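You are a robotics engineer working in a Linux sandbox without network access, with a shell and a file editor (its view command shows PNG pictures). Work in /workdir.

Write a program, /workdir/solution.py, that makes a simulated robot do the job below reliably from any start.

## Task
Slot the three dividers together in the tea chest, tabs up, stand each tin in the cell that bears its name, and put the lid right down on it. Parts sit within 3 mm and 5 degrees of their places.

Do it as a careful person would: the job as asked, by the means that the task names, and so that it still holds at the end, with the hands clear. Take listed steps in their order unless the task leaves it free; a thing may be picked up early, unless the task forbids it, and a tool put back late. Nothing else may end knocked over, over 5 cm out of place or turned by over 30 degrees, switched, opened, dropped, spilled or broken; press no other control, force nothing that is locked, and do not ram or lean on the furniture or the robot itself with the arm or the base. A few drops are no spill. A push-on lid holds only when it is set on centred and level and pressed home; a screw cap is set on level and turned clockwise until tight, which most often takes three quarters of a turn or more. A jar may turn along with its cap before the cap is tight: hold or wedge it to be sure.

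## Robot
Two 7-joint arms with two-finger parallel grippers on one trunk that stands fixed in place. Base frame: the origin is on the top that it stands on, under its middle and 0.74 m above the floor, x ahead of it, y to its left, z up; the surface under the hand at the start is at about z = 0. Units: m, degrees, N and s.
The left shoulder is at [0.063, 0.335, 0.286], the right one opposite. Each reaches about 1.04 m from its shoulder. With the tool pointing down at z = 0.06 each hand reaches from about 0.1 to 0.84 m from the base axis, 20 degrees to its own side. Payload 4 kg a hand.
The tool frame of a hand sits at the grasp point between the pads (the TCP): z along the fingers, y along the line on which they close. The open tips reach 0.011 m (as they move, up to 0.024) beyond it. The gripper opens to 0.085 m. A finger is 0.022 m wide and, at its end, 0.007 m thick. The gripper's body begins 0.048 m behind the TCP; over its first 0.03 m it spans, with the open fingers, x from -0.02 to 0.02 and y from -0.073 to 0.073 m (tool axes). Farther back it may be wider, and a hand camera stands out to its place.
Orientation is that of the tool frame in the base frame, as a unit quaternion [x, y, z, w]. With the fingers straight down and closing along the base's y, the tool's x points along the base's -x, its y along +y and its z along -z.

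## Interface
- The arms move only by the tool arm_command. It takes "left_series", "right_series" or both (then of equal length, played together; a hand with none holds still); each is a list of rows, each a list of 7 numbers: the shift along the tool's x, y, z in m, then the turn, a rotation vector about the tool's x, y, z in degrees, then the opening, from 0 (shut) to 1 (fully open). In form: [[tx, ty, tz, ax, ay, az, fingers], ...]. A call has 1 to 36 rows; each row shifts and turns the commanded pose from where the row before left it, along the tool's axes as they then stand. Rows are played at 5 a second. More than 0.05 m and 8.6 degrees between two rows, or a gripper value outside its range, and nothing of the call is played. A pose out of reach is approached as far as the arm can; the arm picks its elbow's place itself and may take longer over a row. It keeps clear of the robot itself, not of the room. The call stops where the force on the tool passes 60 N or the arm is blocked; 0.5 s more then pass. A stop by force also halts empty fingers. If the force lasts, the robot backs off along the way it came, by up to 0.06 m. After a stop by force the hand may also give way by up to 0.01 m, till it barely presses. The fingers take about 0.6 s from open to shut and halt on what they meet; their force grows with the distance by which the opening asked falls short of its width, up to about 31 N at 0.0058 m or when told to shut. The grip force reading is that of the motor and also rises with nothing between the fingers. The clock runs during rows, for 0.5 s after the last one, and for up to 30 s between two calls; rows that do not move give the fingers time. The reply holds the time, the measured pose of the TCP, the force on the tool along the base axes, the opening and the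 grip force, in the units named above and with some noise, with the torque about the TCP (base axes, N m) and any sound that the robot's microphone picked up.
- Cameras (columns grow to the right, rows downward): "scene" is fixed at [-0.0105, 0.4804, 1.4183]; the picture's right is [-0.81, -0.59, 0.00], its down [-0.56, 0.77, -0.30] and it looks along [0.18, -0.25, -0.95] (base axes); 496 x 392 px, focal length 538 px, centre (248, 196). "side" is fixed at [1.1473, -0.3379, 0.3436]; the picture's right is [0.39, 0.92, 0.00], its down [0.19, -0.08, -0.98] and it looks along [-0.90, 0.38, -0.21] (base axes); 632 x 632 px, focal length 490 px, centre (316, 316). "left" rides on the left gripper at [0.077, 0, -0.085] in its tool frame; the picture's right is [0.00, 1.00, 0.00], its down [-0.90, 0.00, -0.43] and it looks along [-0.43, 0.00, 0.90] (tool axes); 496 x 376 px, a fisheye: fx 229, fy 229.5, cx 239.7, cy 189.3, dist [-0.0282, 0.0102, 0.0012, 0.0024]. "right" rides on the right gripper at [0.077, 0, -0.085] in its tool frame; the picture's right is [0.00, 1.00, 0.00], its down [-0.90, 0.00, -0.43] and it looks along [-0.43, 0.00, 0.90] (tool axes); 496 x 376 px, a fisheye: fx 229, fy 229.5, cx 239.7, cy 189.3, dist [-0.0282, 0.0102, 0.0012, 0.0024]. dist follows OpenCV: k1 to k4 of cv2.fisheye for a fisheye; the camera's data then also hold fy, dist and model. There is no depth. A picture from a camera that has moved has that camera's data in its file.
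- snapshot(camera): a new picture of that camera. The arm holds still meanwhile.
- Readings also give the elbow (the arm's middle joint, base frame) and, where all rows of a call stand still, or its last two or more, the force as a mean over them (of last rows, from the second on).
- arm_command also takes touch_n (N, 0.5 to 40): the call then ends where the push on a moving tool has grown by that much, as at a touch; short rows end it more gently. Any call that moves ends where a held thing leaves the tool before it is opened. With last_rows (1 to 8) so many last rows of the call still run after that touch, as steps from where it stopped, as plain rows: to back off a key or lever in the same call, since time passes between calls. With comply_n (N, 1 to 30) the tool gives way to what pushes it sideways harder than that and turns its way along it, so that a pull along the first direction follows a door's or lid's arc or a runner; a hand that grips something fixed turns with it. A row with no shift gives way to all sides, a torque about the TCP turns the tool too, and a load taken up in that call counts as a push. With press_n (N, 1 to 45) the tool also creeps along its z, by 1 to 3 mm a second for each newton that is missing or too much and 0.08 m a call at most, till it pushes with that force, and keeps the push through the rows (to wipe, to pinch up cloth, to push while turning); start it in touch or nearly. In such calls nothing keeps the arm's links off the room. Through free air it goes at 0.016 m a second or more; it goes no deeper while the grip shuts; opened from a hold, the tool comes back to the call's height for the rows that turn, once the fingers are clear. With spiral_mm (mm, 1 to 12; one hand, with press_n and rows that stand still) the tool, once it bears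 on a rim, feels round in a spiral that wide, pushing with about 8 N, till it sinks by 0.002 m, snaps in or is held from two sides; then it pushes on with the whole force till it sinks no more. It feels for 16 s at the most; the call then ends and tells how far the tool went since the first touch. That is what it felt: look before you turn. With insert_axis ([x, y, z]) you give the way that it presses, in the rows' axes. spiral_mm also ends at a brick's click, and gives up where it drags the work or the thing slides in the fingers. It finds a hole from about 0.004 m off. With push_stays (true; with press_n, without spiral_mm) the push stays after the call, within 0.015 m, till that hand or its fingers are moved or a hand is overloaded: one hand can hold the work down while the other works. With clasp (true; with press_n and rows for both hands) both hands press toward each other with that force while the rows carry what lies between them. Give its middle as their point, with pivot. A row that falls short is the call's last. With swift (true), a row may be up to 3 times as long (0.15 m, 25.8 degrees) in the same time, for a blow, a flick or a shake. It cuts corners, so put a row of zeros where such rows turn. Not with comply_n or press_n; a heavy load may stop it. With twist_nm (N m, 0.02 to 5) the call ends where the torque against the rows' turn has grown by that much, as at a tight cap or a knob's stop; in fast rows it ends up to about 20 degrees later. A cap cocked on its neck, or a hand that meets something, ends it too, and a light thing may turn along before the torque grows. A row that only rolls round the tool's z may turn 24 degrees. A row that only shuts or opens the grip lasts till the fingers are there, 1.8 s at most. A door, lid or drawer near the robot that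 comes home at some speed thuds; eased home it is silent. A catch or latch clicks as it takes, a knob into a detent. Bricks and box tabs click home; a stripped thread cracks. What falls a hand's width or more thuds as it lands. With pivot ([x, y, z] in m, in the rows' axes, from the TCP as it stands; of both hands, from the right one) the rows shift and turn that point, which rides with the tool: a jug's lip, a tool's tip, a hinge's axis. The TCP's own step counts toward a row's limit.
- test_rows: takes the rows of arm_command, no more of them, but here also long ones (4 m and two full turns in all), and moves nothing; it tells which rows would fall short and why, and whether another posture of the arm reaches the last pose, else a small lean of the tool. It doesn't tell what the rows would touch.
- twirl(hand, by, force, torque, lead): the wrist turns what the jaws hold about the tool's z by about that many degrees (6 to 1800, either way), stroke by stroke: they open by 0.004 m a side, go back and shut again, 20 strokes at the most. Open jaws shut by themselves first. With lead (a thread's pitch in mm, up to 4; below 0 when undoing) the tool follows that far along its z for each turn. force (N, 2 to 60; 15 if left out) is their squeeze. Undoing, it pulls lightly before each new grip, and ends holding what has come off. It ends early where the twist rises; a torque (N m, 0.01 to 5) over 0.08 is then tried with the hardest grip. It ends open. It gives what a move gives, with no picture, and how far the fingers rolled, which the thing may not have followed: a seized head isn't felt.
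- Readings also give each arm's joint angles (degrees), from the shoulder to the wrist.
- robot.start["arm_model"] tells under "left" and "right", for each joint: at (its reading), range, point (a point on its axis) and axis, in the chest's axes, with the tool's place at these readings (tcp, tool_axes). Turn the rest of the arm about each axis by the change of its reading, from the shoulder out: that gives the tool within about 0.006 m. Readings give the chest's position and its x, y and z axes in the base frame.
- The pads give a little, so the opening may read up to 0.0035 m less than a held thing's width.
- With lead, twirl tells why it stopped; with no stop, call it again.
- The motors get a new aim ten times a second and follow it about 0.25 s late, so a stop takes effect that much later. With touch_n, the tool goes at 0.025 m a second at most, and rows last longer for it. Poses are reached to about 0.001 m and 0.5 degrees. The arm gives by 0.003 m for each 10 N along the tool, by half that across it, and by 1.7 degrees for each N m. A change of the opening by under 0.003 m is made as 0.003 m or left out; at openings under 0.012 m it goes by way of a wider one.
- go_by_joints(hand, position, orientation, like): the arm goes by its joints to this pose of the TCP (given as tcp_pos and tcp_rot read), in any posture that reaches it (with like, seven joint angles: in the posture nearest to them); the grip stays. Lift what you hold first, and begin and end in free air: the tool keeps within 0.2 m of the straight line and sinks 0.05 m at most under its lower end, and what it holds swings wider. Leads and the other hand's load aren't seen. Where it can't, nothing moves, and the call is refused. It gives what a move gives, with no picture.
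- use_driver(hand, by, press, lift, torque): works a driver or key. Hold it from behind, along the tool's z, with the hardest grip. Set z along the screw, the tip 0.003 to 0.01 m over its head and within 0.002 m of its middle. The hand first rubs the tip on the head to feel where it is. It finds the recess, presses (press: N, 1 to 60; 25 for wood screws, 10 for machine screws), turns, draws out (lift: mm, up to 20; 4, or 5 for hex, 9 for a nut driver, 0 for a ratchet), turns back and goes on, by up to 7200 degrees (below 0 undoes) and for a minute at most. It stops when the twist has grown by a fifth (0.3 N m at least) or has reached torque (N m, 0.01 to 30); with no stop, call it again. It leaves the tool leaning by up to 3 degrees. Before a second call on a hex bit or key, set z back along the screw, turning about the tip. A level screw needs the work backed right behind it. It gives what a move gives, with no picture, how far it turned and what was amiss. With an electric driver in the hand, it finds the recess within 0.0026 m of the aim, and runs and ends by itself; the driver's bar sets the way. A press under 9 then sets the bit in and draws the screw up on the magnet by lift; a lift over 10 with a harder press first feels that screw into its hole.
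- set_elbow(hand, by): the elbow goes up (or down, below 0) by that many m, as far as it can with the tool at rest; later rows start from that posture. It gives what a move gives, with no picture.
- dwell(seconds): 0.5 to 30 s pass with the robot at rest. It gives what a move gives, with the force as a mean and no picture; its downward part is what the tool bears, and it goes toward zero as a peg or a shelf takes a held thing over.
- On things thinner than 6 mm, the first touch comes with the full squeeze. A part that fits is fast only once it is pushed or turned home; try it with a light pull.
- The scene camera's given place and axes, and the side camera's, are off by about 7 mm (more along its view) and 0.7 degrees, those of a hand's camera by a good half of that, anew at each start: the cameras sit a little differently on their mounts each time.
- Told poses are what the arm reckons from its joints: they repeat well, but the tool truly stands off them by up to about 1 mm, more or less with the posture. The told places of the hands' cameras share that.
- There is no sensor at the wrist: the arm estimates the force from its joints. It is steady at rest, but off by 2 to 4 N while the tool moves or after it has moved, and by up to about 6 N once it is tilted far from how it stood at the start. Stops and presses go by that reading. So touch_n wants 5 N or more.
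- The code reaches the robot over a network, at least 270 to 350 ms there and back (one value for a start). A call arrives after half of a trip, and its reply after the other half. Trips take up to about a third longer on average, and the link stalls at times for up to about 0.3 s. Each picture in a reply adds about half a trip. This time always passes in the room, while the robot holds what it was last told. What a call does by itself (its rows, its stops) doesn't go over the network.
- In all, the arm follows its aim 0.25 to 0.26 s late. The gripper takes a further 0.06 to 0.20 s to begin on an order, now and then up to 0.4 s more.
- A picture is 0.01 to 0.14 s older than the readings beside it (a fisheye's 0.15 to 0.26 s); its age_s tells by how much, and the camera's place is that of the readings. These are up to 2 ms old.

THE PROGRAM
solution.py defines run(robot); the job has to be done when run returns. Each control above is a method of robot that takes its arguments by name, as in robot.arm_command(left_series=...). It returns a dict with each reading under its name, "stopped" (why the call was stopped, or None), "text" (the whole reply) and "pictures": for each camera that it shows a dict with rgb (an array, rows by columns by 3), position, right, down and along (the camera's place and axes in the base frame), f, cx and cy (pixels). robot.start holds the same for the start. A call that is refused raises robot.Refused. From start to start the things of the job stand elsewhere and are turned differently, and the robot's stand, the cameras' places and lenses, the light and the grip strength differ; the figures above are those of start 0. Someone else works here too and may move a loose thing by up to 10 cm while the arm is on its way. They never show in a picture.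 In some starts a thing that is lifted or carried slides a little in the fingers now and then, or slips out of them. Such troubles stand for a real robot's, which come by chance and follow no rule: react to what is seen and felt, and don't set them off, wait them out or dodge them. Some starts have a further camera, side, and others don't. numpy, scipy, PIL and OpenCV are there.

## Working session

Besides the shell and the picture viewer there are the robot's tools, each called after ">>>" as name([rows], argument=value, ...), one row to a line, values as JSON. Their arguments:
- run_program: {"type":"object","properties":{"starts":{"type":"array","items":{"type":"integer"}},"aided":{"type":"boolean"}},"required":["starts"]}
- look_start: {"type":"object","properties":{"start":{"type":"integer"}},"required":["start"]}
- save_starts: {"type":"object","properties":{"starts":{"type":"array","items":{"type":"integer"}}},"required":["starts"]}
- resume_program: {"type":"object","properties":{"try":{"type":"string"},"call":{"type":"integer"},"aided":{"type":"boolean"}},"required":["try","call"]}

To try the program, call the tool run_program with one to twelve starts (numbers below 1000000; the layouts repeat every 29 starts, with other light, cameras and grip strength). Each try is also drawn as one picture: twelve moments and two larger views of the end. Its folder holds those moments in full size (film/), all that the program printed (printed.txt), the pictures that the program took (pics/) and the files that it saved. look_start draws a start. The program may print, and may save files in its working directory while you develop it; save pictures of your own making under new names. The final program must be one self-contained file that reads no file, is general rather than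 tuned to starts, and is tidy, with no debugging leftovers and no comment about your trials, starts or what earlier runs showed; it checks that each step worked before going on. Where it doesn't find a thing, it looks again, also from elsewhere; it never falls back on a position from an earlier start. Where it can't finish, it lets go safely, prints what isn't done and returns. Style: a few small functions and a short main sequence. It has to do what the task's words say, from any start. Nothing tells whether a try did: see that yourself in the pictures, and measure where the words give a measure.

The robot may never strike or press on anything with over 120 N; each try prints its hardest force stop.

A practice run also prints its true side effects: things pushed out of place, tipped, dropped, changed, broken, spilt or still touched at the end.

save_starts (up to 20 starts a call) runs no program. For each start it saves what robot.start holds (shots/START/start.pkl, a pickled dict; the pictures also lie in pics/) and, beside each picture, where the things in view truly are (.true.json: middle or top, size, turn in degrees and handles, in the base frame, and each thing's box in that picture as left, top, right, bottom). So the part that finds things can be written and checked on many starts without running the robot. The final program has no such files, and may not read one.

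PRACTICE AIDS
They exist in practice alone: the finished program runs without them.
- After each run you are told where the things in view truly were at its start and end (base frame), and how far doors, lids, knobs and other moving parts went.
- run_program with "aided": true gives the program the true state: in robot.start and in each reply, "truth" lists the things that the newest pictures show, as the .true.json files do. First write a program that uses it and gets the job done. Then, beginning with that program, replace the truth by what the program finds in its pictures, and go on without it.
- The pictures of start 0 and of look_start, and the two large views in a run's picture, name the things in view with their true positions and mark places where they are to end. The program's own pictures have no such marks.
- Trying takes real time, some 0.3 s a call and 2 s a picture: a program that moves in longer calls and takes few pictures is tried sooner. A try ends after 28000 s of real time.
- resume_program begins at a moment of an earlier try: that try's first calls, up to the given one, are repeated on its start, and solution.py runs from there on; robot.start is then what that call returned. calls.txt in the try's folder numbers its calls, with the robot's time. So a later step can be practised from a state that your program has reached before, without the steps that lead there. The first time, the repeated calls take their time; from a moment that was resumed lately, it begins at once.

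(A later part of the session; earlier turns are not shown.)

```bash
cd /workdir && ls -la src && wc -l src/*.py && sed -n 1,420p solution.py
```

```text
total 104
drwxr-xr-x 2 agent agent  4096 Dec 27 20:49 .
drwxr-xr-x 8 agent agent  4096 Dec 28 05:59 ..
-rw-r--r-- 1 agent agent  3016 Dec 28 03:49 a_geometry.py
-rw-r--r-- 1 agent agent 12519 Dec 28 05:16 b_things.py
-rw-r--r-- 1 agent agent 24090 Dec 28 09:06 c_sight.py
-rw-r--r-- 1 agent agent 19546 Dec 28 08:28 d_arms.py
-rw-r--r-- 1 agent agent  9017 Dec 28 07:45 e_bench.py
-rw-r--r-- 1 agent agent 10890 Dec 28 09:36 f_job.py
-rw-r--r-- 1 agent agent  5865 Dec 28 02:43 z_debug.py
  103 src/a_geometry.py
  247 src/b_things.py
  438 src/c_sight.py
  363 src/d_arms.py
  176 src/e_bench.py
  273 src/f_job.py
   83 src/z_debug.py
 1683 total
"""Slot the dividers into the tea chest, stand the tins in their cells and put the lid on.

Every thing is modelled as a few painted boxes. It is found by its colours in the hands' pictures and
measured by fitting its edges. Each part is then picked up, lined up over its home, lowered till it is
felt to stand, and looked at again; one that is moved or slips away is sought and taken afresh.
The job itself is at the end of the file. Lengths are in mm, angles in degrees; a pose is a 4 x 4 matrix.
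"""
from collections import namedtuple
from contextlib import suppress
from copy import copy
from functools import cached_property, lru_cache
from itertools import product

import cv2
import numpy as np
from numpy.linalg import inv, norm
from scipy.signal import fftconvolve
from scipy.spatial.transform import Rotation


class Trouble(Exception):
    """A step did not work."""


class Blocked(Trouble):
    """A hand has no way to get there."""


class Lost(Trouble):
    """A part is not where it should be."""


# ---------------------------------------------------------------- poses

def pose(shift=(0, 0, 0), turn=(0, 0, 0)):
    matrix = np.eye(4)
    matrix[:3, :3] = Rotation.from_rotvec(np.array(turn, float), degrees=True).as_matrix()
    matrix[:3, 3] = shift
    return matrix


def upright(x=0, y=0, z=0, yaw=0):
    return pose((x, y, z), (0, 0, yaw))


def raised(place, by):
    return upright(z=by) @ place


def drawn_back(tool, by):
    return tool @ pose((0, 0, -by))


def levelled(place):
    """The pose set flat on the table."""
    return upright(*place[:2, 3], 0, np.degrees(np.arctan2(place[1, 0], place[0, 0])))


def laying_down(place):
    """The least turn that lays a pose on one of its sides."""
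    side = max([*place[:3, :3].T, *-place[:3, :3].T], key=lambda axis: axis[2])
    return pose(turn=Rotation.align_vectors([(0, 0, 1)], [side])[0].as_rotvec(degrees=True))


def turned(place, turn, centre):
    return pose(centre) @ turn @ pose(-centre) @ place


def pointing_down(x, y, z, yaw, lean=0):
    """A tool pose; the camera stands out toward yaw, and the wrist leans that way."""
    return upright(x, y, z, yaw) @ pose(turn=(180, 0, 0)) @ pose(turn=(0, -lean, 0))


def step(start, end):
    """Shift and turn from one pose to another, in the axes of the first."""
    change = inv(start) @ end
    return np.r_[change[:3, 3], Rotation.from_matrix(change[:3, :3]).as_rotvec(degrees=True)]


def near(start, end, mm, degrees):
    change = step(start, end)
    return norm(change[:3]) <= mm and norm(change[3:]) <= degrees


def carry(place, points):
    """The points as placed by a pose, or by each of several poses."""
    if place.ndim == 3:
        return points @ place[:, :3, :3].transpose(0, 2, 1) + place[:, None, :3, 3]
    return points @ place[:3, :3].T + place[:3, 3]


def unit(vectors):
    return vectors / (norm(vectors, axis=-1, keepdims=True) + 1e-12)


def dot(a, b):
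    return (a * b).sum(-1)


def wrap(angle):
    return (angle + 180) % 360 - 180


# ---------------------------------------------------------------- the things

# Linear RGB, as a share of the table's. No edge is measured against the first two.
PAINTS = {
    "vague": (0.1, 0.1, 0.1), "brass": (0.55, 0.36, 0.07), "table": (1, 1, 1),
    "walnut": (0.26, 0.15, 0.10), "oak": (0.44, 0.27, 0.14), "maple": (1.0, 0.8, 0.52),
    "mint": (0.16, 0.36, 0.16), "assam": (0.82, 0.16, 0.13), "earl grey": (0.14, 0.28, 0.62),
    "lemon": (0.92, 0.66, 0.15), "rooibos": (1.05, 0.42, 0.14), "breakfast": (0.09, 0.09, 0.10),
}
PAINT = {name: number for number, name in enumerate(PAINTS)}
COLOURS = np.array(list(PAINTS.values()))

Grip = namedtuple("Grip", "tool width worth")  # the tool's pose on a part, what the fingers close on, and how well

TIP = 24                               # how far the fingers reach beyond the TCP at the most
FLOOR, LEDGE, RIM = 10, 46, 54         # heights in the chest: floor, outer wall and lining
GROOVES = (-57.5, 15.5)                # where the two cross dividers stand
CELLS = {"lemon": (-80, 30.5, 34), "rooibos": (-21, 30.5, 62), "breakfast": (59, 30.5, 76),
         "mint": (-80, -30.5, 34), "assam": (-21, -30.5, 62), "earl grey": (59, -30.5, 76)}


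def mirrored(boxes):
    """Boxes (x0, x1, y0, y1, z0, z1, paint) and their mirror images in x and y."""
    return list(dict.fromkeys((*sorted((i * b[0], i * b[1])), *sorted((j * b[2], j * b[3])), *b[4:])
                              for b in boxes for i in (1, -1) for j in (1, -1)))


def ring(outer, inner, bottom, top, paint):
    return mirrored([(-outer[0], outer[0], inner[1], outer[1], bottom, top, paint),
                     (inner[0], outer[0], -outer[1], outer[1], bottom, top, paint)])


def between_slots(half_length, slots):
    ends = [-half_length, *(x + side for x in slots for side in (-3.5, 3.5)), half_length]
    return list(zip(ends[::2], ends[1::2]))


def chest_boxes():
    lining = [(a, b, *y, FLOOR, RIM, "maple") for a, b in between_slots(104, GROOVES)
              for y in ((58.5, 62.5), (-62.5, -58.5))]
    labels = [(x - length / 2 - 2, x + length / 2 + 2, y - 27, y + 27, FLOOR, FLOOR + 0.3, name)
              for name, (x, y, length) in CELLS.items()]
    return ([(-111, 111, -69.5, 69.5, 0, FLOOR, "walnut")] + lining + labels
            + ring((111, 69.5), (104, 62.5), 0, LEDGE, "walnut")
            + mirrored([(100, 104, 3.5, 62.5, FLOOR, RIM, "maple")]))


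def divider_boxes(half_length, slots_below, slots_above, tabs, half_tab):
    spans = [(*x, 0, 20, "maple") for x in between_slots(half_length, slots_below)]
    spans += [(*x, 20, 40, "maple") for x in between_slots(half_length, slots_above)]
    for x in tabs:
        flat = half_tab - 6
        spans += [(x - flat, x + flat, 40, 58, "maple"),
                  (x - half_tab, x - flat, 40, 58, "vague"), (x + flat, x + half_tab, 40, 58, "vague")]
    return [(a, b, -2.5, 2.5, *rest) for a, b, *rest in spans]


def stand_boxes():
    rails = [(-55, 55, y + 3.3, y + 9.8, 6, 22, "oak") for y in (-45, 0, 45)]
    return mirrored([(-55, 55, -65, 65, 0, 6, "oak")] + rails)


def lid_boxes():
    return (ring((111, 69.5), (95, 53.3), 29, 35, "walnut") + ring((111, 69.5), (106, 64.5), 0, 29, "walnut")
            + [(-16, 16, -69.5, 69.5, 29, 35, "walnut"), (-13, 13, -13, 13, 35, 56, "brass")])


def tin_boxes(name):
    half = CELLS[name][2] / 2
    return [(-half, half, -25, 25, 0, 46, name), (-8, 8, -8, 8, 46, 62, "brass")]


def finger_reach(opening):
    return np.sqrt(57 ** 2 - (opening / 2 - 6) ** 2) - 33


def gripper_boxes(opening):
    inner, tip = opening / 2, finger_reach(opening)
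    boxes = mirrored([(-11, 11, inner, inner + 8, tip - 38, tip), (-13, 13, inner, inner + 14, tip - 38, tip - 16),
                      (-15, 15, inner, inner + 32, tip - 60, tip - 34), (-20, 20, inner / 2 + 3, 73, -78, tip - 52),
                      (-20, 20, -73, 73, -78, -50), (-42, 42, -42, 42, -200, -85)])
    camera = 55, 105, -25, 25, -120, -68
    return [(*box, "vague") for box in (*boxes, camera)]


class Thing:
    """Boxes at a pose; a thing that rests in or on a holder moves with it."""

    def __init__(self, name, boxes, rounding=0.7, faintest_edge=0.07, symmetric=True):
        self.name, self.rounding, self.faintest_edge, self.known_edges = name, rounding, faintest_edge, {}
        self.flips = (0, 180) if symmetric else (0,)
        corners = np.array([box[:6] for box in boxes], float)
        self.low, self.high = corners[:, 0::2], corners[:, 1::2]
        self.paint = np.array([PAINT[box[6]] for box in boxes])
        self.holder = self.local = None

    @property
    def pose(self):
        if self.holder is None:
            return self.local
        return None if self.holder.pose is None else self.holder.pose @ self.local

    def put(self, place, holder=None):
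        self.holder = holder
        self.local = place if holder is None else inv(holder.pose) @ place

    def edges(self, spacing):
        """Points along the boxes' edges, each with the normals of the two faces that meet there."""
        if spacing not in self.known_edges:
            found, axes = [], np.eye(3)
            for (low, high), axis, i, j in product(zip(self.low, self.high), range(3), (1, -1), (1, -1)):
                middle, half = (low + high) / 2, (high - low) / 2
                count = int(2 * half[axis] / spacing + 0.5)
                first, second = i * axes[axis - 1], j * axes[axis - 2]
                for along in (np.arange(count) * 2 + 1) / max(count, 1) - 1:
                    found.append((middle + half * (first + second + along * axes[axis]), first, second))
            self.known_edges[spacing] = np.array(found).transpose(1, 0, 2)
        return self.known_edges[spacing]

    def hit(self, origin, rays):
        """Range and paint of the surface that each ray meets first, and whether it faces up."""
        place = inv(self.pose)
        start, slopes = carry(place, origin), 1 / (rays @ place[:3, :3].T + 1e-12)
        reach, paint, top = np.full(len(rays), np.inf), np.full(len(rays), PAINT["table"]), np.ones(len(rays), bool)
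        which = np.arange(len(rays))
        for low, high, hull in (self.low.min(0)[None], self.high.max(0)[None], True), (self.low, self.high, False):
            a, b = (low - start) * slopes[which, None], (high - start) * slopes[which, None]
            enter, leave = np.minimum(a, b), np.maximum(a, b).min(2)
            met = np.where((enter.max(2) <= leave) & ((leave if hull else enter.max(2)) > 0), enter.max(2), np.inf)
            rows = np.nonzero(np.isfinite(met.min(1)))[0]
            which, box = which[rows], met[rows].argmin(1)
        reach[which], paint[which], top[which] = met[rows, box], self.paint[box], enter[rows, box].argmax(1) == 2
        return reach, paint, top

    def gaps(self, points, most):
        """How far each point is from the thing, as far as that is below `most`."""
        own, gaps = carry(inv(self.pose), points), np.full(len(points), float(most))
        close = ((own > self.low.min(0) - most) & (own < self.high.max(0) + most)).all(1)
        own = own[close, None]
        gaps[close] = norm(np.maximum(np.maximum(self.low - own, own - self.high), 0), axis=2).min(1, initial=most)
        return gaps


class Part(Thing):
    """A thing that goes into the chest or onto it.

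    home: its pose there. entry: its poses on the way in, from home. grips: those with which it can
    go in. rough_grips: those for picking it up where it has fallen over.
    """

    def __init__(self, name, boxes, home, entry, grips, rough_grips=(), **looks):
        super().__init__(name, boxes, **looks)
        self.home, self.entry, self.grips, self.rough_grips = home, entry, grips, rough_grips
        self.kind, self.lost_at, self.missed_at, self.lettering = name.split()[-1], None, [], None

    @cached_property
    def inside(self):
        """Random points in the part, most of them near its surface, and their paints."""
        dice = np.random.default_rng(0)
        sizes = np.prod(self.high - self.low, axis=1) ** 0.5 * (self.paint != PAINT["vague"])
        box = dice.choice(len(sizes), 200, p=sizes / sizes.sum())
        return self.low[box] + 1 + dice.beta(0.5, 0.5, (200, 3)) * (self.high - self.low - 2)[box], self.paint[box]

    def lose(self, how):
        """From now on the part may lie in any way, somewhere near its last place."""
        self.lost_at = self.pose
        self.put(None)
        return Lost(f"the {self.name} {how}")


def grips_from_above(spots, height, width, yaws, leans):
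    """Grips with the fingers around a spot and their lowest corner at that height."""
    pads = {lean: height + dot(abs(upright(yaw=lean)[0, :2]), (7, 11)) for lean in leans}
    return [Grip(drawn_back(pointing_down(x, 0, pads[lean], yaw, lean), TIP - 7), width, 1)
            for x, yaw, lean in product(spots, yaws, leans)]


def grips_around(places, width, leans, depths, worth=1):
    """Grips that close along the y of a place; depths maps how far beyond it the fingertips go to its worth."""
    return [Grip(drawn_back(place @ pointing_down(0, 0, 0, yaw, lean), finger_reach(width) - depth),
                 width, worth * depths[depth])
            for place, depth, yaw, lean in product(places, depths, (0, 180), leans)]


def make_divider(name, half_length, layout, home, spots, edge_spots, **looks):
    """A divider goes in with one end low, which slides to its wall before the other end follows."""
    pitch = (0, -np.degrees(2.5 / half_length), 0)
    entry = [pose((1.6, 0, 50), pitch), pose((1.6, 0, 36), pitch), pose((-1, 0, 36), pitch), pose((-0.5, 0, 31))]
    rough, rolls = [], np.add.outer((0, 180), (0, 20, -20, 40, -40)).ravel()
    for x in edge_spots:
        height = 58 if x in layout[2] else 40
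        worth = 1 if max(abs(x - spot) for spot in spots) > 50 else 0.5    # more where the other hand has room
        face = pose((x, 0, height / 2), (90, 0, 0))
        rough += grips_around([face], height, rolls, {8: 1, 1.7: 0.8, -0.5: 0.05}, worth)
        rough += grips_around([upright(x, 0, z) for z in (12, height - 12)], 5, range(0, 360, 30), {3: 0.5})
    return Part(name + " divider", divider_boxes(half_length, *layout), home, entry,
                grips_from_above(spots, 30, 5, (0, 180), (0, 12, -12)), rough, **looks)


def knob_grips(height, width):
    return grips_from_above([0], height + 2, width, range(0, 360, 15), (0, 10, -10, 20, -20, 30, -30, 38, -38))


def make_tin(name, x, y, length):
    rough = []
    for yaw, width in (0, 50), (90, length):
        for lean in range(75, 286, 15):
            worth = 1 if abs(lean - 180) > 40 else 0.15    # more where the other hand can get at the knob
            rough += grips_around([upright(z=20, yaw=yaw)], width, [lean], {6: 1, -8: 0.6}, worth)
        rough += grips_around([upright(z=59, yaw=yaw)], 16, (60, 75, 90, -90, -75, -60), {7: 0.3})
    return Part(name + " tin", tin_boxes(name), upright(x, y, FLOOR), [upright(z=66)], knob_grips(46, 16), rough,
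                rounding=2.5, faintest_edge=0.2)


def make_parts():
    """The parts in the order in which they go in: slots that open upward have to be there first."""
    across = [upright(x, 0, FLOOR, 90) for x in GROOVES]
    return [make_divider("twin tab", 62, ([], [0], [-30, 30], 15), across[0], (-28, 28), (30, -30, 0, 58, -58)),
            make_divider("long", 103.5, (GROOVES[:1], GROOVES[1:], [-21], 20), upright(z=FLOOR), [-17],
                         (35, 60, -75, 90, -92, -21), symmetric=False),
            make_divider("middle tab", 62, ([0], [], [0], 20), across[1], (-21, 21), (36, -36, 52, -52, 0)),
            *(make_tin(name, *cell) for name, cell in CELLS.items()),
            Part("lid", lid_boxes(), upright(z=LEDGE), [upright(z=18)], knob_grips(35, 26))]


def gripper(opening, tool):
    fingers = Thing("gripper", gripper_boxes(opening))
    fingers.put(tool)
    return fingers


def gaps_to(things, points, most):
    return np.min([thing.gaps(points, most) for thing in things], axis=0)


def heights(things, points):
    """The height of the table, or of what stands on it, at each of the points."""
    eye = np.r_[points[0, :2], 1e6]
    return (eye[2] - first_hit(things, eye, unit(points - eye))[0]).clip(0)


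def first_hit(things, origin, rays):
    hits = np.array([thing.hit(origin, rays) for thing in things], float)
    reach, paint, top = hits[hits[:, 0].argmin(0), :, np.arange(len(rays))].T
    return reach, paint.astype(int), top > 0


# ---------------------------------------------------------------- sight

CAMERA_IN_TOOL = pose((77, 0, -85), (0, -25.41, 0)) @ pose(turn=(0, 0, 90))
Guess = namedtuple("Guess", "place flat merit gain share")


def likeness(light, colour):
    """How much each pixel looks like the colour, in any shade."""
    seen, own = np.log(light + 0.02), np.log(np.float32(colour) + 0.02)
    shade = (seen - own).mean(-1)
    off, tint = seen - own - shade[..., None], own - own.mean()
    along = dot(off, unit(tint))
    return np.exp(-0.5 * ((shade / 0.45) ** 2 + (along / (0.08 + 0.3 * norm(tint))) ** 2
                          + (dot(off, off) - along ** 2) / (0.07 + 0.05 * norm(tint)) ** 2))


def hue(colours):
    """The way in which most of the colours depart from grey: nearly of length 1, or less where they hardly do."""
    tint = np.median(colours - np.mean(colours, 1, keepdims=True), axis=0)
    return tint / (norm(tint) + 0.15)


class Picture:
    """A picture in linear light with the table white, and the camera that took it."""

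    def __init__(self, shot, hand):
        self.told = pose(1000 * np.asarray(shot["position"]))
        self.told[:3, :3] = Rotation.from_matrix(np.transpose([shot["right"], shot["down"], shot["along"]])).as_matrix()
        self.focal = np.array([shot["f"], shot["fy"]])
        self.centre, self.dist = np.array([shot["cx"], shot["cy"]]), shot["dist"]
        light = ((np.asarray(shot["rgb"], np.float32)[..., :3] / 255 + 0.055) / 1.055) ** 2.4
        grey = light.min(2)
        low, high = np.percentile(grey, (70, 90))
        self.light = light / light[(grey >= low) & (grey <= high)].mean(0)
        self.hand, self.tool = hand, self.told @ inv(CAMERA_IN_TOOL)
        self.fingers = [gripper(hand.width, self.tool), gripper(hand.other.width, hand.other.pose)]
        self.loads = [copy(each.load) for each in (hand, hand.other) if each.load]
        for load in self.loads:
            load.put(load.pose)

    @property
    def camera(self):
        return self.told @ self.hand.mount

    def radius(self, angle):
        return angle * np.polyval([*self.dist[::-1], 1], angle ** 2)

    def project(self, points, camera=None):
        seen = carry(inv(self.camera if camera is None else camera), points)
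        angle = np.arctan2(norm(seen[..., :2], axis=-1), seen[..., 2])
        return unit(seen[..., :2]) * self.radius(angle)[..., None] * self.focal + self.centre

    def rays(self, pixels):
        flat, angles = (pixels - self.centre) / self.focal, np.linspace(0, 1.4, 1000)
        angle = np.interp(norm(flat, axis=-1), self.radius(angles), angles)[:, None]
        return np.hstack([unit(flat) * np.sin(angle), np.cos(angle)]) @ self.camera[:3, :3].T

    def shows(self, pixels):
        inside = ((pixels > 4) & (pixels < np.array(self.light.shape[1::-1]) - 5)).all(-1)
        return inside & (norm(pixels - self.centre, axis=-1) < 232)

    def clearness(self, points):
        """How well the points show: large, from above and not behind a gripper or its load."""
        eye = self.camera[:3, 3]
        sights = points - eye
        worth = self.shows(self.project(points)) * unit(sights)[..., 2] ** 4 * self.focal[0] / norm(sights, axis=-1)
        for cover in self.fingers + self.loads:
            worth[worth > 0] *= np.isinf(cover.hit(eye, sights[worth > 0])[0])
        return worth
```

```bash
cd /workdir && cat src/f_job.py
```

```text
# ---------------------------------------------------------------- the job

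def goals_of(bench, part):
    return [bench.chest.pose @ part.home @ upright(yaw=flip) for flip in part.flips]


def misfit(part, goal):
    """How far the part's underside is from where the goal has it: sideways, and the least and most in height."""
    corners = np.array(list(product(*zip(part.low.min(0)[:2], part.high.max(0)[:2]), [0])))
    off = carry(inv(goal) @ part.pose, corners) - corners
    return abs(off[:, :2]).max(), off[:, 2].min(), off[:, 2].max()


def is_seated(bench, part):
    misfits = [misfit(part, goal) for goal in goals_of(bench, part)]
    return any(sideways < 4.5 and highest < 2.5 for sideways, _, highest in misfits)


def can_go_in(part):
    return any(part.holder.grip is grip for grip in part.grips)


def confirm(bench, part, picture):
    """Measure a part that stands on the table or in the stand once more, from close by."""
    base, planned = part.holder or part, part.pose
    if bench.measure_any_way(base, picture) < SEEN or not is_itself([picture], base, bench.others(base)):
        raise part.lose("is not where it was") if base is part else Trouble(f"the {base.name} is not where it was")
    if not near(planned, part.pose, 25, 15):
        raise Lost(f"the {base.name} stands otherwise than it seemed")
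    if part.kind == "tin":
        part.lettering = lettering(picture, part, bench.others(part))
    elif base is not part:
        fit([picture], [part], bench.others(part), (3, 0.5, 0, 0, 0, 0.5))


def confirm_chest(bench, picture):
    """Measure the chest once more; where it has been moved, search the picture for it."""
    if bench.measure(bench.chest, picture) < SEEN:
        bench.find(bench.chest, [picture])
        raise Lost("the chest is not where it was")


def drag(bench, part):
    """Press the shut fingers on a part that has no room for a grip, and drag it clear."""
    hand, tool, shift = choose_drag(bench.hands, part, bench.others(part))
    hand.opening = 0
    hand.travel(raised(tool, 25))
    if not hand.move(raised(tool, -12), pace=2, touch_n=6):
        hand.move(pose(shift) @ hand.pose, pace=3, press_n=7)
    hand.lift(HOVER)


def pick_up(bench, part):
    """Grip the part, so that it can go in if that is possible, and lift it."""
    if part.pose is None:
        bench.seek(part)
    bench.park()
    for grips, goals in (part.grips, goals_of(bench, part)), (part.rough_grips, [raised(part.pose, CLEAR)]):
        with suppress(Blocked):
            hand, grip = choose_grip(bench.hands, part, grips, goals, bench.others(part))
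            break
    else:
        drag(bench, part)
        raise part.lose("had to be dragged clear")
    hand.opening = min(85, grip.width + 16)
    hand.travel(drawn_back(part.pose @ grip.tool, HOVER))
    if part.lost_at is None:
        confirm(bench, part, hand.look())
    if not hand.grasp(part.pose, grip):
        part.missed_at.append((part.pose @ grip.tool)[:3, 3])
        raise part.lose("was missed by the fingers")
    hand.load_picture = hand.look()
    fit([hand.load_picture], [part], bench.others(part), (0.5, 0.5, 0, 0, 0, 1.5), levelled(part.pose))
    hand.hold(part, grip)
    if not hand.lift(45):
        raise Trouble(f"the {part.name} did not come up")


def hand_over(bench, giver):
    """Pass a part that is held the wrong way to the other hand, which takes it so that it can go in."""
    part, taker = giver.load, giver.other
    bench.park()
    place, grip = choose_meeting(giver, goals_of(bench, part), bench.others(part))
    giver.travel(place)
    taker.opening = grip.width + 24
    taker.travel(drawn_back(part.pose @ grip.tool, 2 * HOVER))
    pictures = giver.look(), taker.look()
    bench.measure_load(giver, pictures)
    seen = copy(part)
    seen.put(part.pose)
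    fit(pictures[1:], [seen], bench.others(part), (2, 2, 2, 1, 1, 1))
    if not taker.grasp(seen.pose, grip):
        taker.move(drawn_back(taker.pose, HOVER))
        raise Trouble(f"the {taker.side} hand missed the {part.name}")
    part.put(seen.pose)
    taker.hold(part, grip)
    giver.let_go()
    giver.move(drawn_back(giver.pose, 2 * HOVER), pace=12)
    giver.park()


def watch(bench, hand):
    """Bring the other hand's camera to where it sees the held part from the side, before bare table if it can."""
    points = carry(hand.load.pose, hand.load.edges(8)[0])
    target, views = points.mean(0) - (0, 0, 30), {}
    across = np.degrees(np.arctan2(hand.pose[1, 1], hand.pose[0, 1]))
    for side, off, slope in product((0, 180), range(-48, 49, 16), (35, 45)):
        eye = eye_at(target, across + side + off, slope, 270)
        bare = np.isinf(first_hit(bench.others(hand.load), eye, unit(points - eye))[0]).mean()
        views[across + side + off, slope] = np.cos(np.radians(off)) * (0.3 + 0.7 * bare)
    hand.other.travel(choose_view(hand.other, target, views, 270))


def look_before(bench, hand, doubt):
    """Measure the chest under the held part; the other hand helps with the lid, and where the part may have slid."""
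    part, chest, own = hand.load, bench.chest, hand.look()
    if part.kind != "lid":
        confirm_chest(bench, own)
        if not doubt and sameness(hand.load_picture, own, part) > 0.6:
            return
    if hand.other.parked:
        watch(bench, hand)
    side, place = hand.other.look(), chest.pose
    confirm_chest(bench, side)
    if part.kind == "lid":
        bench.measure_load(hand, [own])
        share = fit([side], [part], bench.others(part), (2, 2, 1, 0.3, 0.3, 1))
    else:
        side.told = place @ inv(chest.pose) @ side.told
        chest.put(place)
        share = bench.measure_load(hand, [own, side])
    if share < 0.4:
        raise Trouble(f"the {part.name} is not seen in the hand")
    hand.load_picture = own


def lower(hand, goal):
    """Take the held part the last bit down to its goal. Returns whether it was felt to meet something."""
    if hand.load.kind == "tin":
        hand.pose = hand.told()
    above, below = (raised(goal, by) @ inv(hand.load.local) for by in (3, -8))
    return not hand.follow(line(hand.pose, above, 1) + line(above, below, 1), touch_n=6)


def set_in(bench, hand):
    """Line the held part up over its home and lower it till it is felt to stand; where it is caught, try again."""
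    part, doubt = hand.load, hand.load.lost_at is not None
    home = inv(bench.chest.pose) @ choose_goal(hand, goals_of(bench, part), bench.others(part))
    above = raised(part.entry[0], 15)

    def tool(place):
        return bench.chest.pose @ home @ place @ inv(part.local)

    hand.other.park()
    hand.travel(tool(above))
    for _ in range(7):
        look_before(bench, hand, doubt)
        if not near(hand.pose, tool(above), 7, 3):
            hand.move(tool(above), pace=5, touch_n=8)
            continue
        way = [hand.pose, *map(tool, part.entry), tool(upright(z=5))]
        rows = [row for start, end in zip(way, way[1:]) for row in line(start, end, 3.5)]
        if hand.follow(rows, touch_n=6) and lower(hand, bench.chest.pose @ home) and is_seated(bench, part):
            return
        doubt = True
        hand.lift(above[2, 3] - misfit(part, bench.chest.pose @ home)[1])
    raise Trouble(f"the {part.name} does not go in")


def leave(bench, hand):
    """Let go of the seated part, and see that it stays in its place."""
    part, chest = hand.load, bench.chest
    seated = inv(chest.pose) @ part.pose
    if part.kind == "lid":
        hand.follow([hand.pose] * 10, press_n=14)
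    hand.let_go()
    part.put(chest.pose @ raised(levelled(seated), part.home[2, 3]), chest)
    hand.lift(HOVER)
    picture, others = hand.look(), bench.others(part)
    if part.kind == "lid":
        fit([picture], [part], others, (1, 1, 0.5, 0.3, 0.3, 1))
    else:
        confirm_chest(bench, picture)
    if part.kind == "tin":
        seen = read_name(picture, part, others)
    else:
        gains = Evidence(picture, others).of(part)
        seen = gains.sum() > -1.2 * (len(gains) + 1) and is_seated(bench, part)
    if not seen:
        raise part.lose("is not seen in its place")


def centre(bench, hand, tin):
    """Take a tin by its knob again and shift it, till it stands in the middle of its cell."""
    for limits in (1.2, 2.5), (1.6, 3), (2, 3.5), (2.5, 4):
        goal = min(goals_of(bench, tin), key=lambda goal: norm(step(goal, tin.pose)))
        if near(goal, tin.pose, *limits):
            return
        hand.set_opening(hand.grip.width + 16)
        if not hand.grasp(tin.pose, hand.grip):
            break
        hand.pose = hand.told()
        hand.hold(tin, hand.grip)
        hand.lift(3)
        lower(hand, goal)
        leave(bench, hand)
    raise tin.lose("does not stand in the middle of its cell")


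def put_down(bench, hand):
    """Set the held part down on a free spot of the table and let go."""
    part = hand.load
    hand.other.park()
    tool = choose_spot(hand, bench.others(part))
    hand.travel(raised(tool, 30))
    hand.move(raised(tool, -10), pace=3, touch_n=6)
    hand.let_go()
    part.lose("was put down")
    hand.lift(HOVER)


def install(bench, part):
    """Get the part in. After a trouble the table is surveyed anew; after two, a held part is taken afresh."""
    troubles, stale = 0, False
    for _ in range(20):
        try:
            if part.holder in bench.hands and (troubles >= 2 or not can_go_in(part)):
                troubles = 0
                put_down(bench, part.holder)
            if stale or bench.chest.pose is None:
                bench.take_stock()
                stale = False
            if part.holder not in bench.hands:
                pick_up(bench, part)
            if not can_go_in(part):
                hand_over(bench, part.holder)
            hand = part.holder
            set_in(bench, hand)
            leave(bench, hand)
            if part.kind == "tin":
                centre(bench, hand, part)
            return True
        except Lost as trouble:
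            print(trouble)
        except (Trouble, bench.robot.Refused) as trouble:
            print(trouble)
            troubles, stale = troubles + 1, True
            if troubles == 4:
                break
    return False


def clear_hands(bench):
    """Put down whatever is still held, and take both hands away from the work."""
    for hand in bench.hands:
        if hand.load:
            with suppress(Trouble, bench.robot.Refused):
                put_down(bench, hand)
    with suppress(Trouble, bench.robot.Refused):
        bench.park()


def run(robot):
    bench = Bench(robot)
    for hand in bench.hands:
        with suppress(robot.Refused):
            hand.reset()
    to_do = list(bench.parts)
    while to_do and install(bench, to_do[0]):
        to_do.pop(0)
    clear_hands(bench)
    if to_do:
        print("not done:", ", ".join(part.name for part in to_do))
```

```bash
cd /workdir && cat src/d_arms.py
```

```text
# ---------------------------------------------------------------- the arms

UPPER_ARM, FOREARM, WRIST = 420.8, 314.3, 309.5    # the wrist lies that far behind the TCP
CLEAR = 100                                        # above everything that stands on the table
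HOVER = 55                                         # how far from a grip the hand stops to look
# Balls (x, y, z, radius) that cover the hand and its camera, and rods (end, end, radius) that cover the trunk.
BALLS = np.array([(0, 0, -5, 30), (0, 42, -55, 28), (0, -42, -55, 28), (80, 0, -93, 30), (0, 0, -95, 44),
                  *((0, 0, z, 48) for z in (-150, -205, -260, -310))], float)
TRUNK = [((0, 0, 0), (0, 0, 10), 60), ((-110, 0, 105), (45, 0, 105), 36), ((0, 0, 130), (-100, 0, 580), 30)]


def gap_to_rods(points, radii, rods):
    """For each set of balls, its least distance from the rods."""
    starts, ends, thick = (np.array(column, float) for column in zip(*rods))
    offsets, spans = points[..., None, :] - starts, ends - starts
    along = np.clip(dot(offsets, spans) / (dot(spans, spans) + 1e-9), 0, 1)
    return ((norm(offsets - along[..., None] * spans, axis=-1) - thick).min(-1) - radii).min(-1)


def eased(rows):
    """Shares of a way that needs so many rows at full pace, with a gentle start and end."""
    count = int(rows) + 3
    pace = np.minimum(np.minimum(np.arange(count) + 0.5, np.arange(count)[::-1] + 0.5) / 2, 1)
    return np.cumsum(pace) / pace.sum()


def line(start, goal, pace=30):
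    change = step(start, goal)
    return [start @ pose(share * change[:3], share * change[3:])
            for share in eased(max(norm(change[:3]) / pace, norm(change[3:]) / min(pace / 2, 7)))]


class Hand:
    def __init__(self, robot, side):
        self.robot, self.side, self.reading = robot, side, robot.start
        foot = np.multiply(robot.start["arm_model"][side]["point"][0], (1, 1, 0))
        self.shoulder = 1000 * (foot + robot.start["chest position"])
        self.sign = np.sign(self.shoulder[1])
        self.rest = pointing_down(400, 500 * self.sign, 270, 25 * self.sign)
        self.rest_angles = self.posture(self.rest[None])[2][0]
        self.pose, self.opening, self.mount = self.told(), 85, np.eye(4)
        self.other = self.load = self.grip = self.load_picture = self.calibrated = None

    def read(self, name):
        return np.array(self.reading[f"{self.side}_{name}"])

    @property
    def width(self):
        return 1000 * self.read("width")

    @property
    def berth(self):
        """Where the hand waits: at its resting pose, or with a load as far below that as is safe."""
        if self.load is None:
            return self.rest
        return raised(self.rest, CLEAR - carry(self.rest, self.load_points())[:, 2].min())

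    @property
    def parked(self):
        return near(self.pose, self.rest, 8, 3) or near(self.pose, self.berth, 8, 3)

    def told(self):
        return pose(1000 * self.read("tcp_pos"), Rotation.from_quat(self.read("tcp_rot")).as_rotvec(degrees=True))

    def posture(self, tools):
        """Elbow, wrist and joint angles for each tool pose, with the elbow on top."""
        def corner(a, b, opposite):
            return np.arccos(np.clip((a * a + b * b - opposite ** 2) / (2 * a * b), -1, 1))

        wrist = tools[:, :3, 3] - WRIST * tools[:, :3, 2]
        (x, y, z), far = (wrist - self.shoulder).T, norm(wrist - self.shoulder, axis=1)
        heading, tilt = np.arctan2(y, x), np.arccos(z / far) - corner(UPPER_ARM, far, FOREARM)
        bend = np.pi - corner(UPPER_ARM, FOREARM, far)
        elbow = self.shoulder + Rotation.from_euler("ZY", np.c_[heading, tilt]).apply([0, 0, UPPER_ARM])
        forearm = Rotation.from_euler("ZY", np.c_[heading, tilt + bend])
        twist, nod, roll = (forearm.inv() * Rotation.from_matrix(tools[:, :3, :3])).as_euler("ZYZ").T
        angles = np.c_[-self.sign * heading, tilt, 0 * tilt, bend, self.sign * twist, nod, self.sign * (roll - np.pi)]
        return elbow, wrist, wrap(np.degrees(angles))

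    def rods(self):
        """Rods that cover this arm as it stands, with its load; the first is its pillar."""
        elbow, balls = 1000 * self.read("elbow"), carry(self.pose, BALLS[:, :3])
        rods = [(self.shoulder * (1, 1, 0), self.shoulder, 48), (self.shoulder, elbow, 55), (elbow, balls[-1], 50),
                *zip(balls, balls, BALLS[:, 3])]
        if self.load:
            ends = np.array([(side * (self.load.high.max() - 20), 0, 25) for side in (1, -1)])
            rods.append((*carry(self.load.pose, ends), 25))
        return rods

    def room(self, tools, load=None):
        """How much room each tool pose leaves the joints, the arm and a load (points): 0 is none, 1 is plenty."""
        elbow, wrist, angles = self.posture(tools)
        far, balls = norm(wrist - self.shoulder, axis=1), carry(tools, BALLS[:, :3])
        links = np.stack([self.shoulder + share * (elbow - self.shoulder) for share in (0.5, 0.75, 1)]
                         + [elbow + share * (wrist - elbow) for share in (0.33, 0.66)], 1)
        beside = TRUNK + self.other.rods()
        around = beside + self.rods()[:1]
        rooms = [(far - 243) / 25, (734 - far) / 40, (115 - abs(angles[:, 4])) / 30, (angles[:, 5] - 8) / 10,
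                 (115 - angles[:, 5]) / 10, (172 - abs(angles[:, 6])) / 40, (wrist[:, 0] + 100) / 50,
                 (gap_to_rods(balls, BALLS[:, 3], around) - 5) / 35, (gap_to_rods(links, 50, beside) - 10) / 60,
                 (gap_to_rods(balls, BALLS[:, 3], self.other.rods()[1:]) - 30) / 50,
                 ((balls[:, 3:, 2] - BALLS[3:, 3]).min(1) - 50) / (CLEAR - 50)]
        if load is not None:
            rooms.append(gap_to_rods(carry(tools, load), 0, around) / 20)
        return np.min(rooms, axis=0).clip(max=1)

    def polar(self, tool):
        """A tool pose as the wrist's range and heading, the TCP's height, and the hand's yaw from there and tilt."""
        x, y, _ = tool[:3, 3] - WRIST * tool[:3, 2] - self.shoulder
        heading, yaw = np.degrees(np.arctan2([y, tool[0, 1]], [x, -tool[1, 1]]))
        tilt = step(pointing_down(0, 0, 0, yaw), tool)[3:]
        return np.r_[np.hypot(x, y), heading, tool[2, 3], wrap(yaw - heading), tilt]

    def arc(self, start, goal, bulge, shares):
        """Tool poses on a swing about the shoulder, on which the wrist never winds up."""
        tools, first, last = [], self.polar(start), self.polar(goal)
        for share in shares:
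            far, heading, height, yaw, *tilt = first + share * (last - first)
            tool = pointing_down(0, 0, height, heading + yaw) @ pose(turn=tilt)
            outward = upright(yaw=heading)[:2, 0] * (far + bulge * np.sin(np.pi * share))
            tool[:2, 3] = self.shoulder[:2] + outward + WRIST * tool[:2, 2]
            tools.append(tool)
        return np.array(tools)

    def way(self, start, goal, load=None):
        """The room on the best way over everything from start to goal, and its (start, goal, bulge)."""
        points = np.array([(0, 0, TIP + 6)]) if load is None else load
        ends = [raised(end, max(0, CLEAR - carry(end, points)[:, 2].min())) for end in (start, goal)]
        best = -np.inf, None
        for bulge in (0, 60, -60, 130, 200):
            rooms = self.room(self.arc(*ends, bulge, np.linspace(0, 1, 17)), load)
            room = rooms[1:-1].min()
            if room > best[0]:
                best = room, (*ends, bulge)
            if room >= rooms[[0, -1]].min():
                break
        return best

    def follow(self, tools, **options):
        """Play rows through the poses. Returns whether the last one was reached."""
        for first in range(0, len(tools), 36):
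            batch, before = [self.pose, *tools[first:first + 36]], self.told()
            rows = [[*map(float, step(a, b) / (1000, 1000, 1000, 1, 1, 1)), self.opening / 85]
                    for a, b in zip(batch, batch[1:])]
            self.reading = self.other.reading = self.robot.arm_command(**{self.side + "_series": rows}, **options)
            reached = self.pose @ inv(before) @ self.told()
            arrived = not self.reading["stopped"] and any(near(at, batch[-1], 6, 2.5) for at in (reached, self.told()))
            self.pose = batch[-1] if arrived else reached
            self.check()
            self.other.check()
            if not arrived:
                return False
        return True

    def check(self):
        """Notice when the hand has been pushed away, or has lost its load."""
        if not near(self.pose, self.told(), 6, 3):
            self.pose = self.told()
        if self.load and self.width < self.grip.width / 2:
            part, self.load = self.load, None
            raise part.lose("slipped out of the fingers")

    def move(self, goal, pace=30, **options):
        return self.follow(line(self.pose, goal, pace) + [goal], **options)

    def lift(self, by):
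        return self.move(raised(self.pose, by), pace=12)

    def set_opening(self, opening):
        self.opening = opening
        self.follow([self.pose] * 2)

    def grasp(self, place, grip):
        """Close in along the fingers and grip a part that lies at the place; where that fails, draw back."""
        tool, opening = place @ grip.tool, self.opening
        if self.move(drawn_back(tool, 35)) and not self.move(tool, pace=4, touch_n=8):
            self.move(drawn_back(self.pose, finger_reach(grip.width) - finger_reach(opening)))
        if (inv(tool) @ self.pose)[2, 3] > -10:
            self.set_opening(0)
            if abs(self.width - grip.width) < 4:
                return True
            self.set_opening(opening)
        self.move(drawn_back(self.pose, HOVER), pace=12)
        return False

    def hold(self, part, grip):
        self.load, self.grip = part, grip
        part.put(part.pose, self)

    def let_go(self):
        self.load = None
        self.set_opening(min(85, self.grip.width + 9))

    def load_points(self):
        return None if self.load is None else carry(self.load.local, self.load.edges(25)[0])

    def travel(self, goal):
        """Go up, over everything and down to the goal."""
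        room, (start, end, bulge) = self.way(self.pose, goal, self.load_points())
        trial = self.arc(start, end, bulge, np.linspace(0, 1, 21))
        steps = np.array([step(a, b) for a, b in zip(trial, trial[1:])])
        rows = 20 * max(norm(steps[:, :3], axis=1).max() / 40, norm(steps[:, 3:], axis=1).max() / 7.5)
        tools = [] if near(self.pose, start, 0.1, 1) else line(self.pose, start, 15)
        tools += list(self.arc(start, end, bulge, eased(rows)))
        tools += [] if near(end, goal, 0.1, 1) else line(end, goal, 15)
        if room < -0.2 or not self.follow(tools + [goal]):
            raise Blocked(f"the {self.side} hand did not get through")

    def reset(self):
        """Go by the joints to the resting pose, in the posture from which all ways are planned."""
        self.reading = self.robot.go_by_joints(
            hand=self.side, position=(self.rest[:3, 3] / 1000).tolist(), like=self.rest_angles.tolist(),
            orientation=Rotation.from_matrix(self.rest[:3, :3]).as_quat().tolist())
        self.pose = self.told()
        self.check()

    def room_to_park(self):
        return -np.inf if self.parked else self.way(self.pose, self.berth, self.load_points())[0]

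    def park(self):
        if not self.parked:
            if self.other.room_to_park() > self.room_to_park() + 0.2:
                self.other.park()
            try:
                self.travel(self.berth)
            except Blocked:
                self.lift(max(0, 200 - self.pose[2, 3]))
        if not self.parked or abs(self.read("joint angles") - self.rest_angles).max() > 40:
            self.reset()
        if not self.load and self.opening < 85:
            self.set_opening(85)

    def look(self):
        picture = Picture(self.robot.snapshot(camera=self.side)["pictures"][self.side], self)
        self.pose = picture.tool
        return picture


def best_option(options, hopes, merit):
    """The option of the greatest merit; hopes are upper bounds of the merits, which have to be above 0."""
    best, most = None, 0
    for i in np.argsort(-np.asarray(hopes), kind="stable"):
        if hopes[i] <= most + 0.01:
            break
        value = min(hopes[i], merit(*options[i]))
        if value > most:
            best, most = options[i], value
    if best is None:
        raise Blocked("there is no room for the hands")
    return best


def hand_gap(tool, opening, things):
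    """Least distance of a hand from the things; none where it would be in the table."""
    points = carry(tool, gripper(min(85, opening), tool).edges(6)[0])
    return gaps_to(things, points, 30).min() * (points[:, 2].min() > -1)


def choose_grip(hands, part, grips, goals, others):
    """The hand and the grip with the most room for taking the part to one of the goals; upright hands are preferred."""
    options, hopes, tools = [], [], np.array([grip.tool for grip in grips]).reshape(-1, 4, 4)
    ease = 1 - np.degrees(np.arccos(-(part.pose @ tools)[:, 2, 2].clip(-1, 1))) / 100
    misses = sum(norm((part.pose @ tools)[:, :3, 3] - spot, axis=1) < 12 for spot in part.missed_at)
    worth = ease * (ease > 0.35) * [grip.worth for grip in grips] * 0.2 ** misses * (misses < 2)
    for hand, goal in product(hands, goals if grips else []):
        rooms = [hand.room(raised(place @ tools, up)) for place in (part.pose, goal) for up in (0, CLEAR)]
        options += [(hand, grip, goal, share) for grip, share in zip(grips, worth)]
        hopes += list(np.min(rooms, axis=0) * worth)

    def merit(hand, grip, goal, share):
        start, end, load = part.pose @ grip.tool, goal @ grip.tool, carry(inv(grip.tool), part.edges(25)[0])
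        hover = drawn_back(start, HOVER)
        gap = min(hand_gap(start, grip.width + 16, others + [part]), hand_gap(start, grip.width, others),
                  hand_gap(hover, grip.width + 16, others + [part]), hand_gap(end, grip.width + 8, others))
        if gap < 0.5:
            return 0
        return share * min((gap - 0.5) / 4, hand.way(hand.pose, hover)[0], hand.way(start, end, load)[0])

    return best_option(options, hopes, merit)[:2]


def choose_goal(hand, goals, others):
    """The goal at which the hand that holds the part has the most room."""
    tools = np.array(goals) @ inv(hand.load.local)
    return goals[np.minimum(hand.room(tools), [hand_gap(tool, hand.width + 8, others) / 4 for tool in tools]).argmax()]


def choose_meeting(giver, goals, others):
    """Where a hand holds its part out, and the grip by which the other hand takes it from there to one of the goals."""
    part, taker, load = giver.load, giver.other, giver.load_points()
    places = np.array([upright(x, y * giver.sign, 230, 90 * giver.sign + off) @ pose(turn=(0, lean, 0))
                       @ pointing_down(0, 0, 0, turn) for x, y, off, lean, turn
                       in product((480, 400), (40, -40), range(-40, 41, 20), (15, 30, 45, 60, 70), range(0, 360, 20))])
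    rooms, options, hopes = giver.room(places, load), [], []
    places, rooms = places[rooms > 0.2], rooms[rooms > 0.2]
    for grip in part.grips:
        tools = places @ part.local @ grip.tool
        apart = giver.sign * (drawn_back(places, WRIST) - drawn_back(tools, WRIST))[:, 1, 3]
        hope = np.min([rooms, taker.room(tools), (apart - 250) / 120, (0.1 - tools[:, 2, 2]) / 0.7], axis=0)
        options.append((places[hope.argmax()], grip))
        hopes.append(min(hope.max(), taker.room(np.array(goals) @ grip.tool).max()))

    def merit(place, grip):
        tool, stand_off = part.pose @ grip.tool, drawn_back(place @ part.local @ grip.tool, 2 * HOVER)
        return min((hand_gap(tool, grip.width + 24, [gripper(giver.width + 9, giver.pose)]) - 2) / 12,
                   max(hand_gap(goal @ grip.tool, grip.width + 8, others) - 0.5 for goal in goals) / 4,
                   giver.way(giver.pose, place, load)[0], taker.way(taker.pose, stand_off)[0])

    return best_option(options, hopes, merit)


def choose_drag(hands, part, others):
    """The hand, its pose on a low spot of the part, and the shift that leaves the part the most room."""
    points, middle = carry(part.pose, part.inside[0]), part.inside[0].mean(0)
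    shifts = [upright(yaw=bearing)[:3, 0] * length for bearing, length in product(range(0, 360, 30), (15, 30, 50))]

    def overlap(shift):
        return np.mean(gaps_to(others, points + shift, 1) == 0)

    worths = [gaps_to(others, (points + shift) * (1, 1, 0) + (0, 0, 15), 50).mean() / 50
              * all(overlap(share * shift) < overlap(0) + 0.02 for share in (0.3, 0.6, 1)) for shift in shifts]
    options, spots = [], carry(part.pose, middle + 0.6 * (part.inside[0][:15] - middle))
    for hand, spot, yaw in product(hands, spots, range(0, 360, 45)):
        top = heights([part], spot[None])[0]
        tools = np.array([pointing_down(*(spot + shift)[:2], top + TIP, yaw) for shift in (0, *shifts)])
        rooms = hand.room(tools) * (top > 0) / (1 + top / 40 + norm(spot - points.mean(0)) / 200)
        options += [(hand, tools[0], *option) for option in zip(shifts, np.minimum(rooms[0], rooms[1:]) * worths)]
    return best_option(options, [option[3] for option in options], lambda hand, tool, shift, worth: worth * min(
        hand_gap(pose(share * shift) @ tool, 0, others) / 6 for share in (0, 0.5, 1)))[:3]


def choose_spot(hand, others):
    """A tool pose in which the held part rests on bare table: flat on a side if it can, else as it hangs."""
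    hanging, load, opening, options = pointing_down(0, 0, 0, 0), hand.load_points(), min(85, hand.width + 9), []
    flat = laying_down(hanging @ hand.load.local) @ hanging
    if (flat @ hand.load.local)[2, 2] < (0.5 if hand.grip.width < 10 else -0.5):
        flat = flat @ pose(turn=(20, 0, 0))    # a part on its head, or a divider on its end, is to fall over
    for attitude, worth in (flat, 1), (hanging, 0.2):
        height = 1 - (np.vstack([load, gripper(opening, None).edges(6)[0]]) @ attitude[2, :3]).min()
        options += [(upright(x, y * hand.sign, height, yaw) @ attitude, worth)
                    for x, y, yaw in product(range(200, 481, 40), range(-120, 321, 40), range(0, 360, 45))]
    tools, worths = map(np.array, zip(*options))
    return best_option(options, hand.room(tools) * worths, lambda tool, worth: worth * min(
        hand_gap(tool, opening, others) / 30, gaps_to(others, carry(tool, load), 70).min() / 70))[0]


def eye_at(target, bearing, slope, distance):
    return carry(upright(*target, bearing) @ pose(turn=(0, -slope, 0)), np.array([distance, 0, 0]))


def choose_view(hand, target, views, distance):
    """A tool pose from which the hand sees the target; views maps (bearing, slope) to their worth."""
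    options = []
    for ((bearing, slope), worth), turn, lean in product(views.items(), range(0, 360, 20), (0, 15, 30)):
        tool = upright(yaw=bearing) @ pose(turn=(0, lean, 0)) @ pointing_down(0, 0, 0, turn)
        tool[:3, 3] = eye_at(target, bearing, slope, distance) - carry(tool, CAMERA_IN_TOOL[:3, 3])
        sight = unit(carry(inv(tool @ CAMERA_IN_TOOL), target))
        if -0.42 < sight[1] < -0.05 and sight[2] > 0.8 and tool[2, 3] > CLEAR + TIP:
            options.append((tool, worth * sight[2]))
    tools, worths = map(np.array, zip(*options))
    return best_option(options, hand.room(tools) * worths, lambda tool, worth: worth * hand.way(hand.pose, tool)[0])[0]
```

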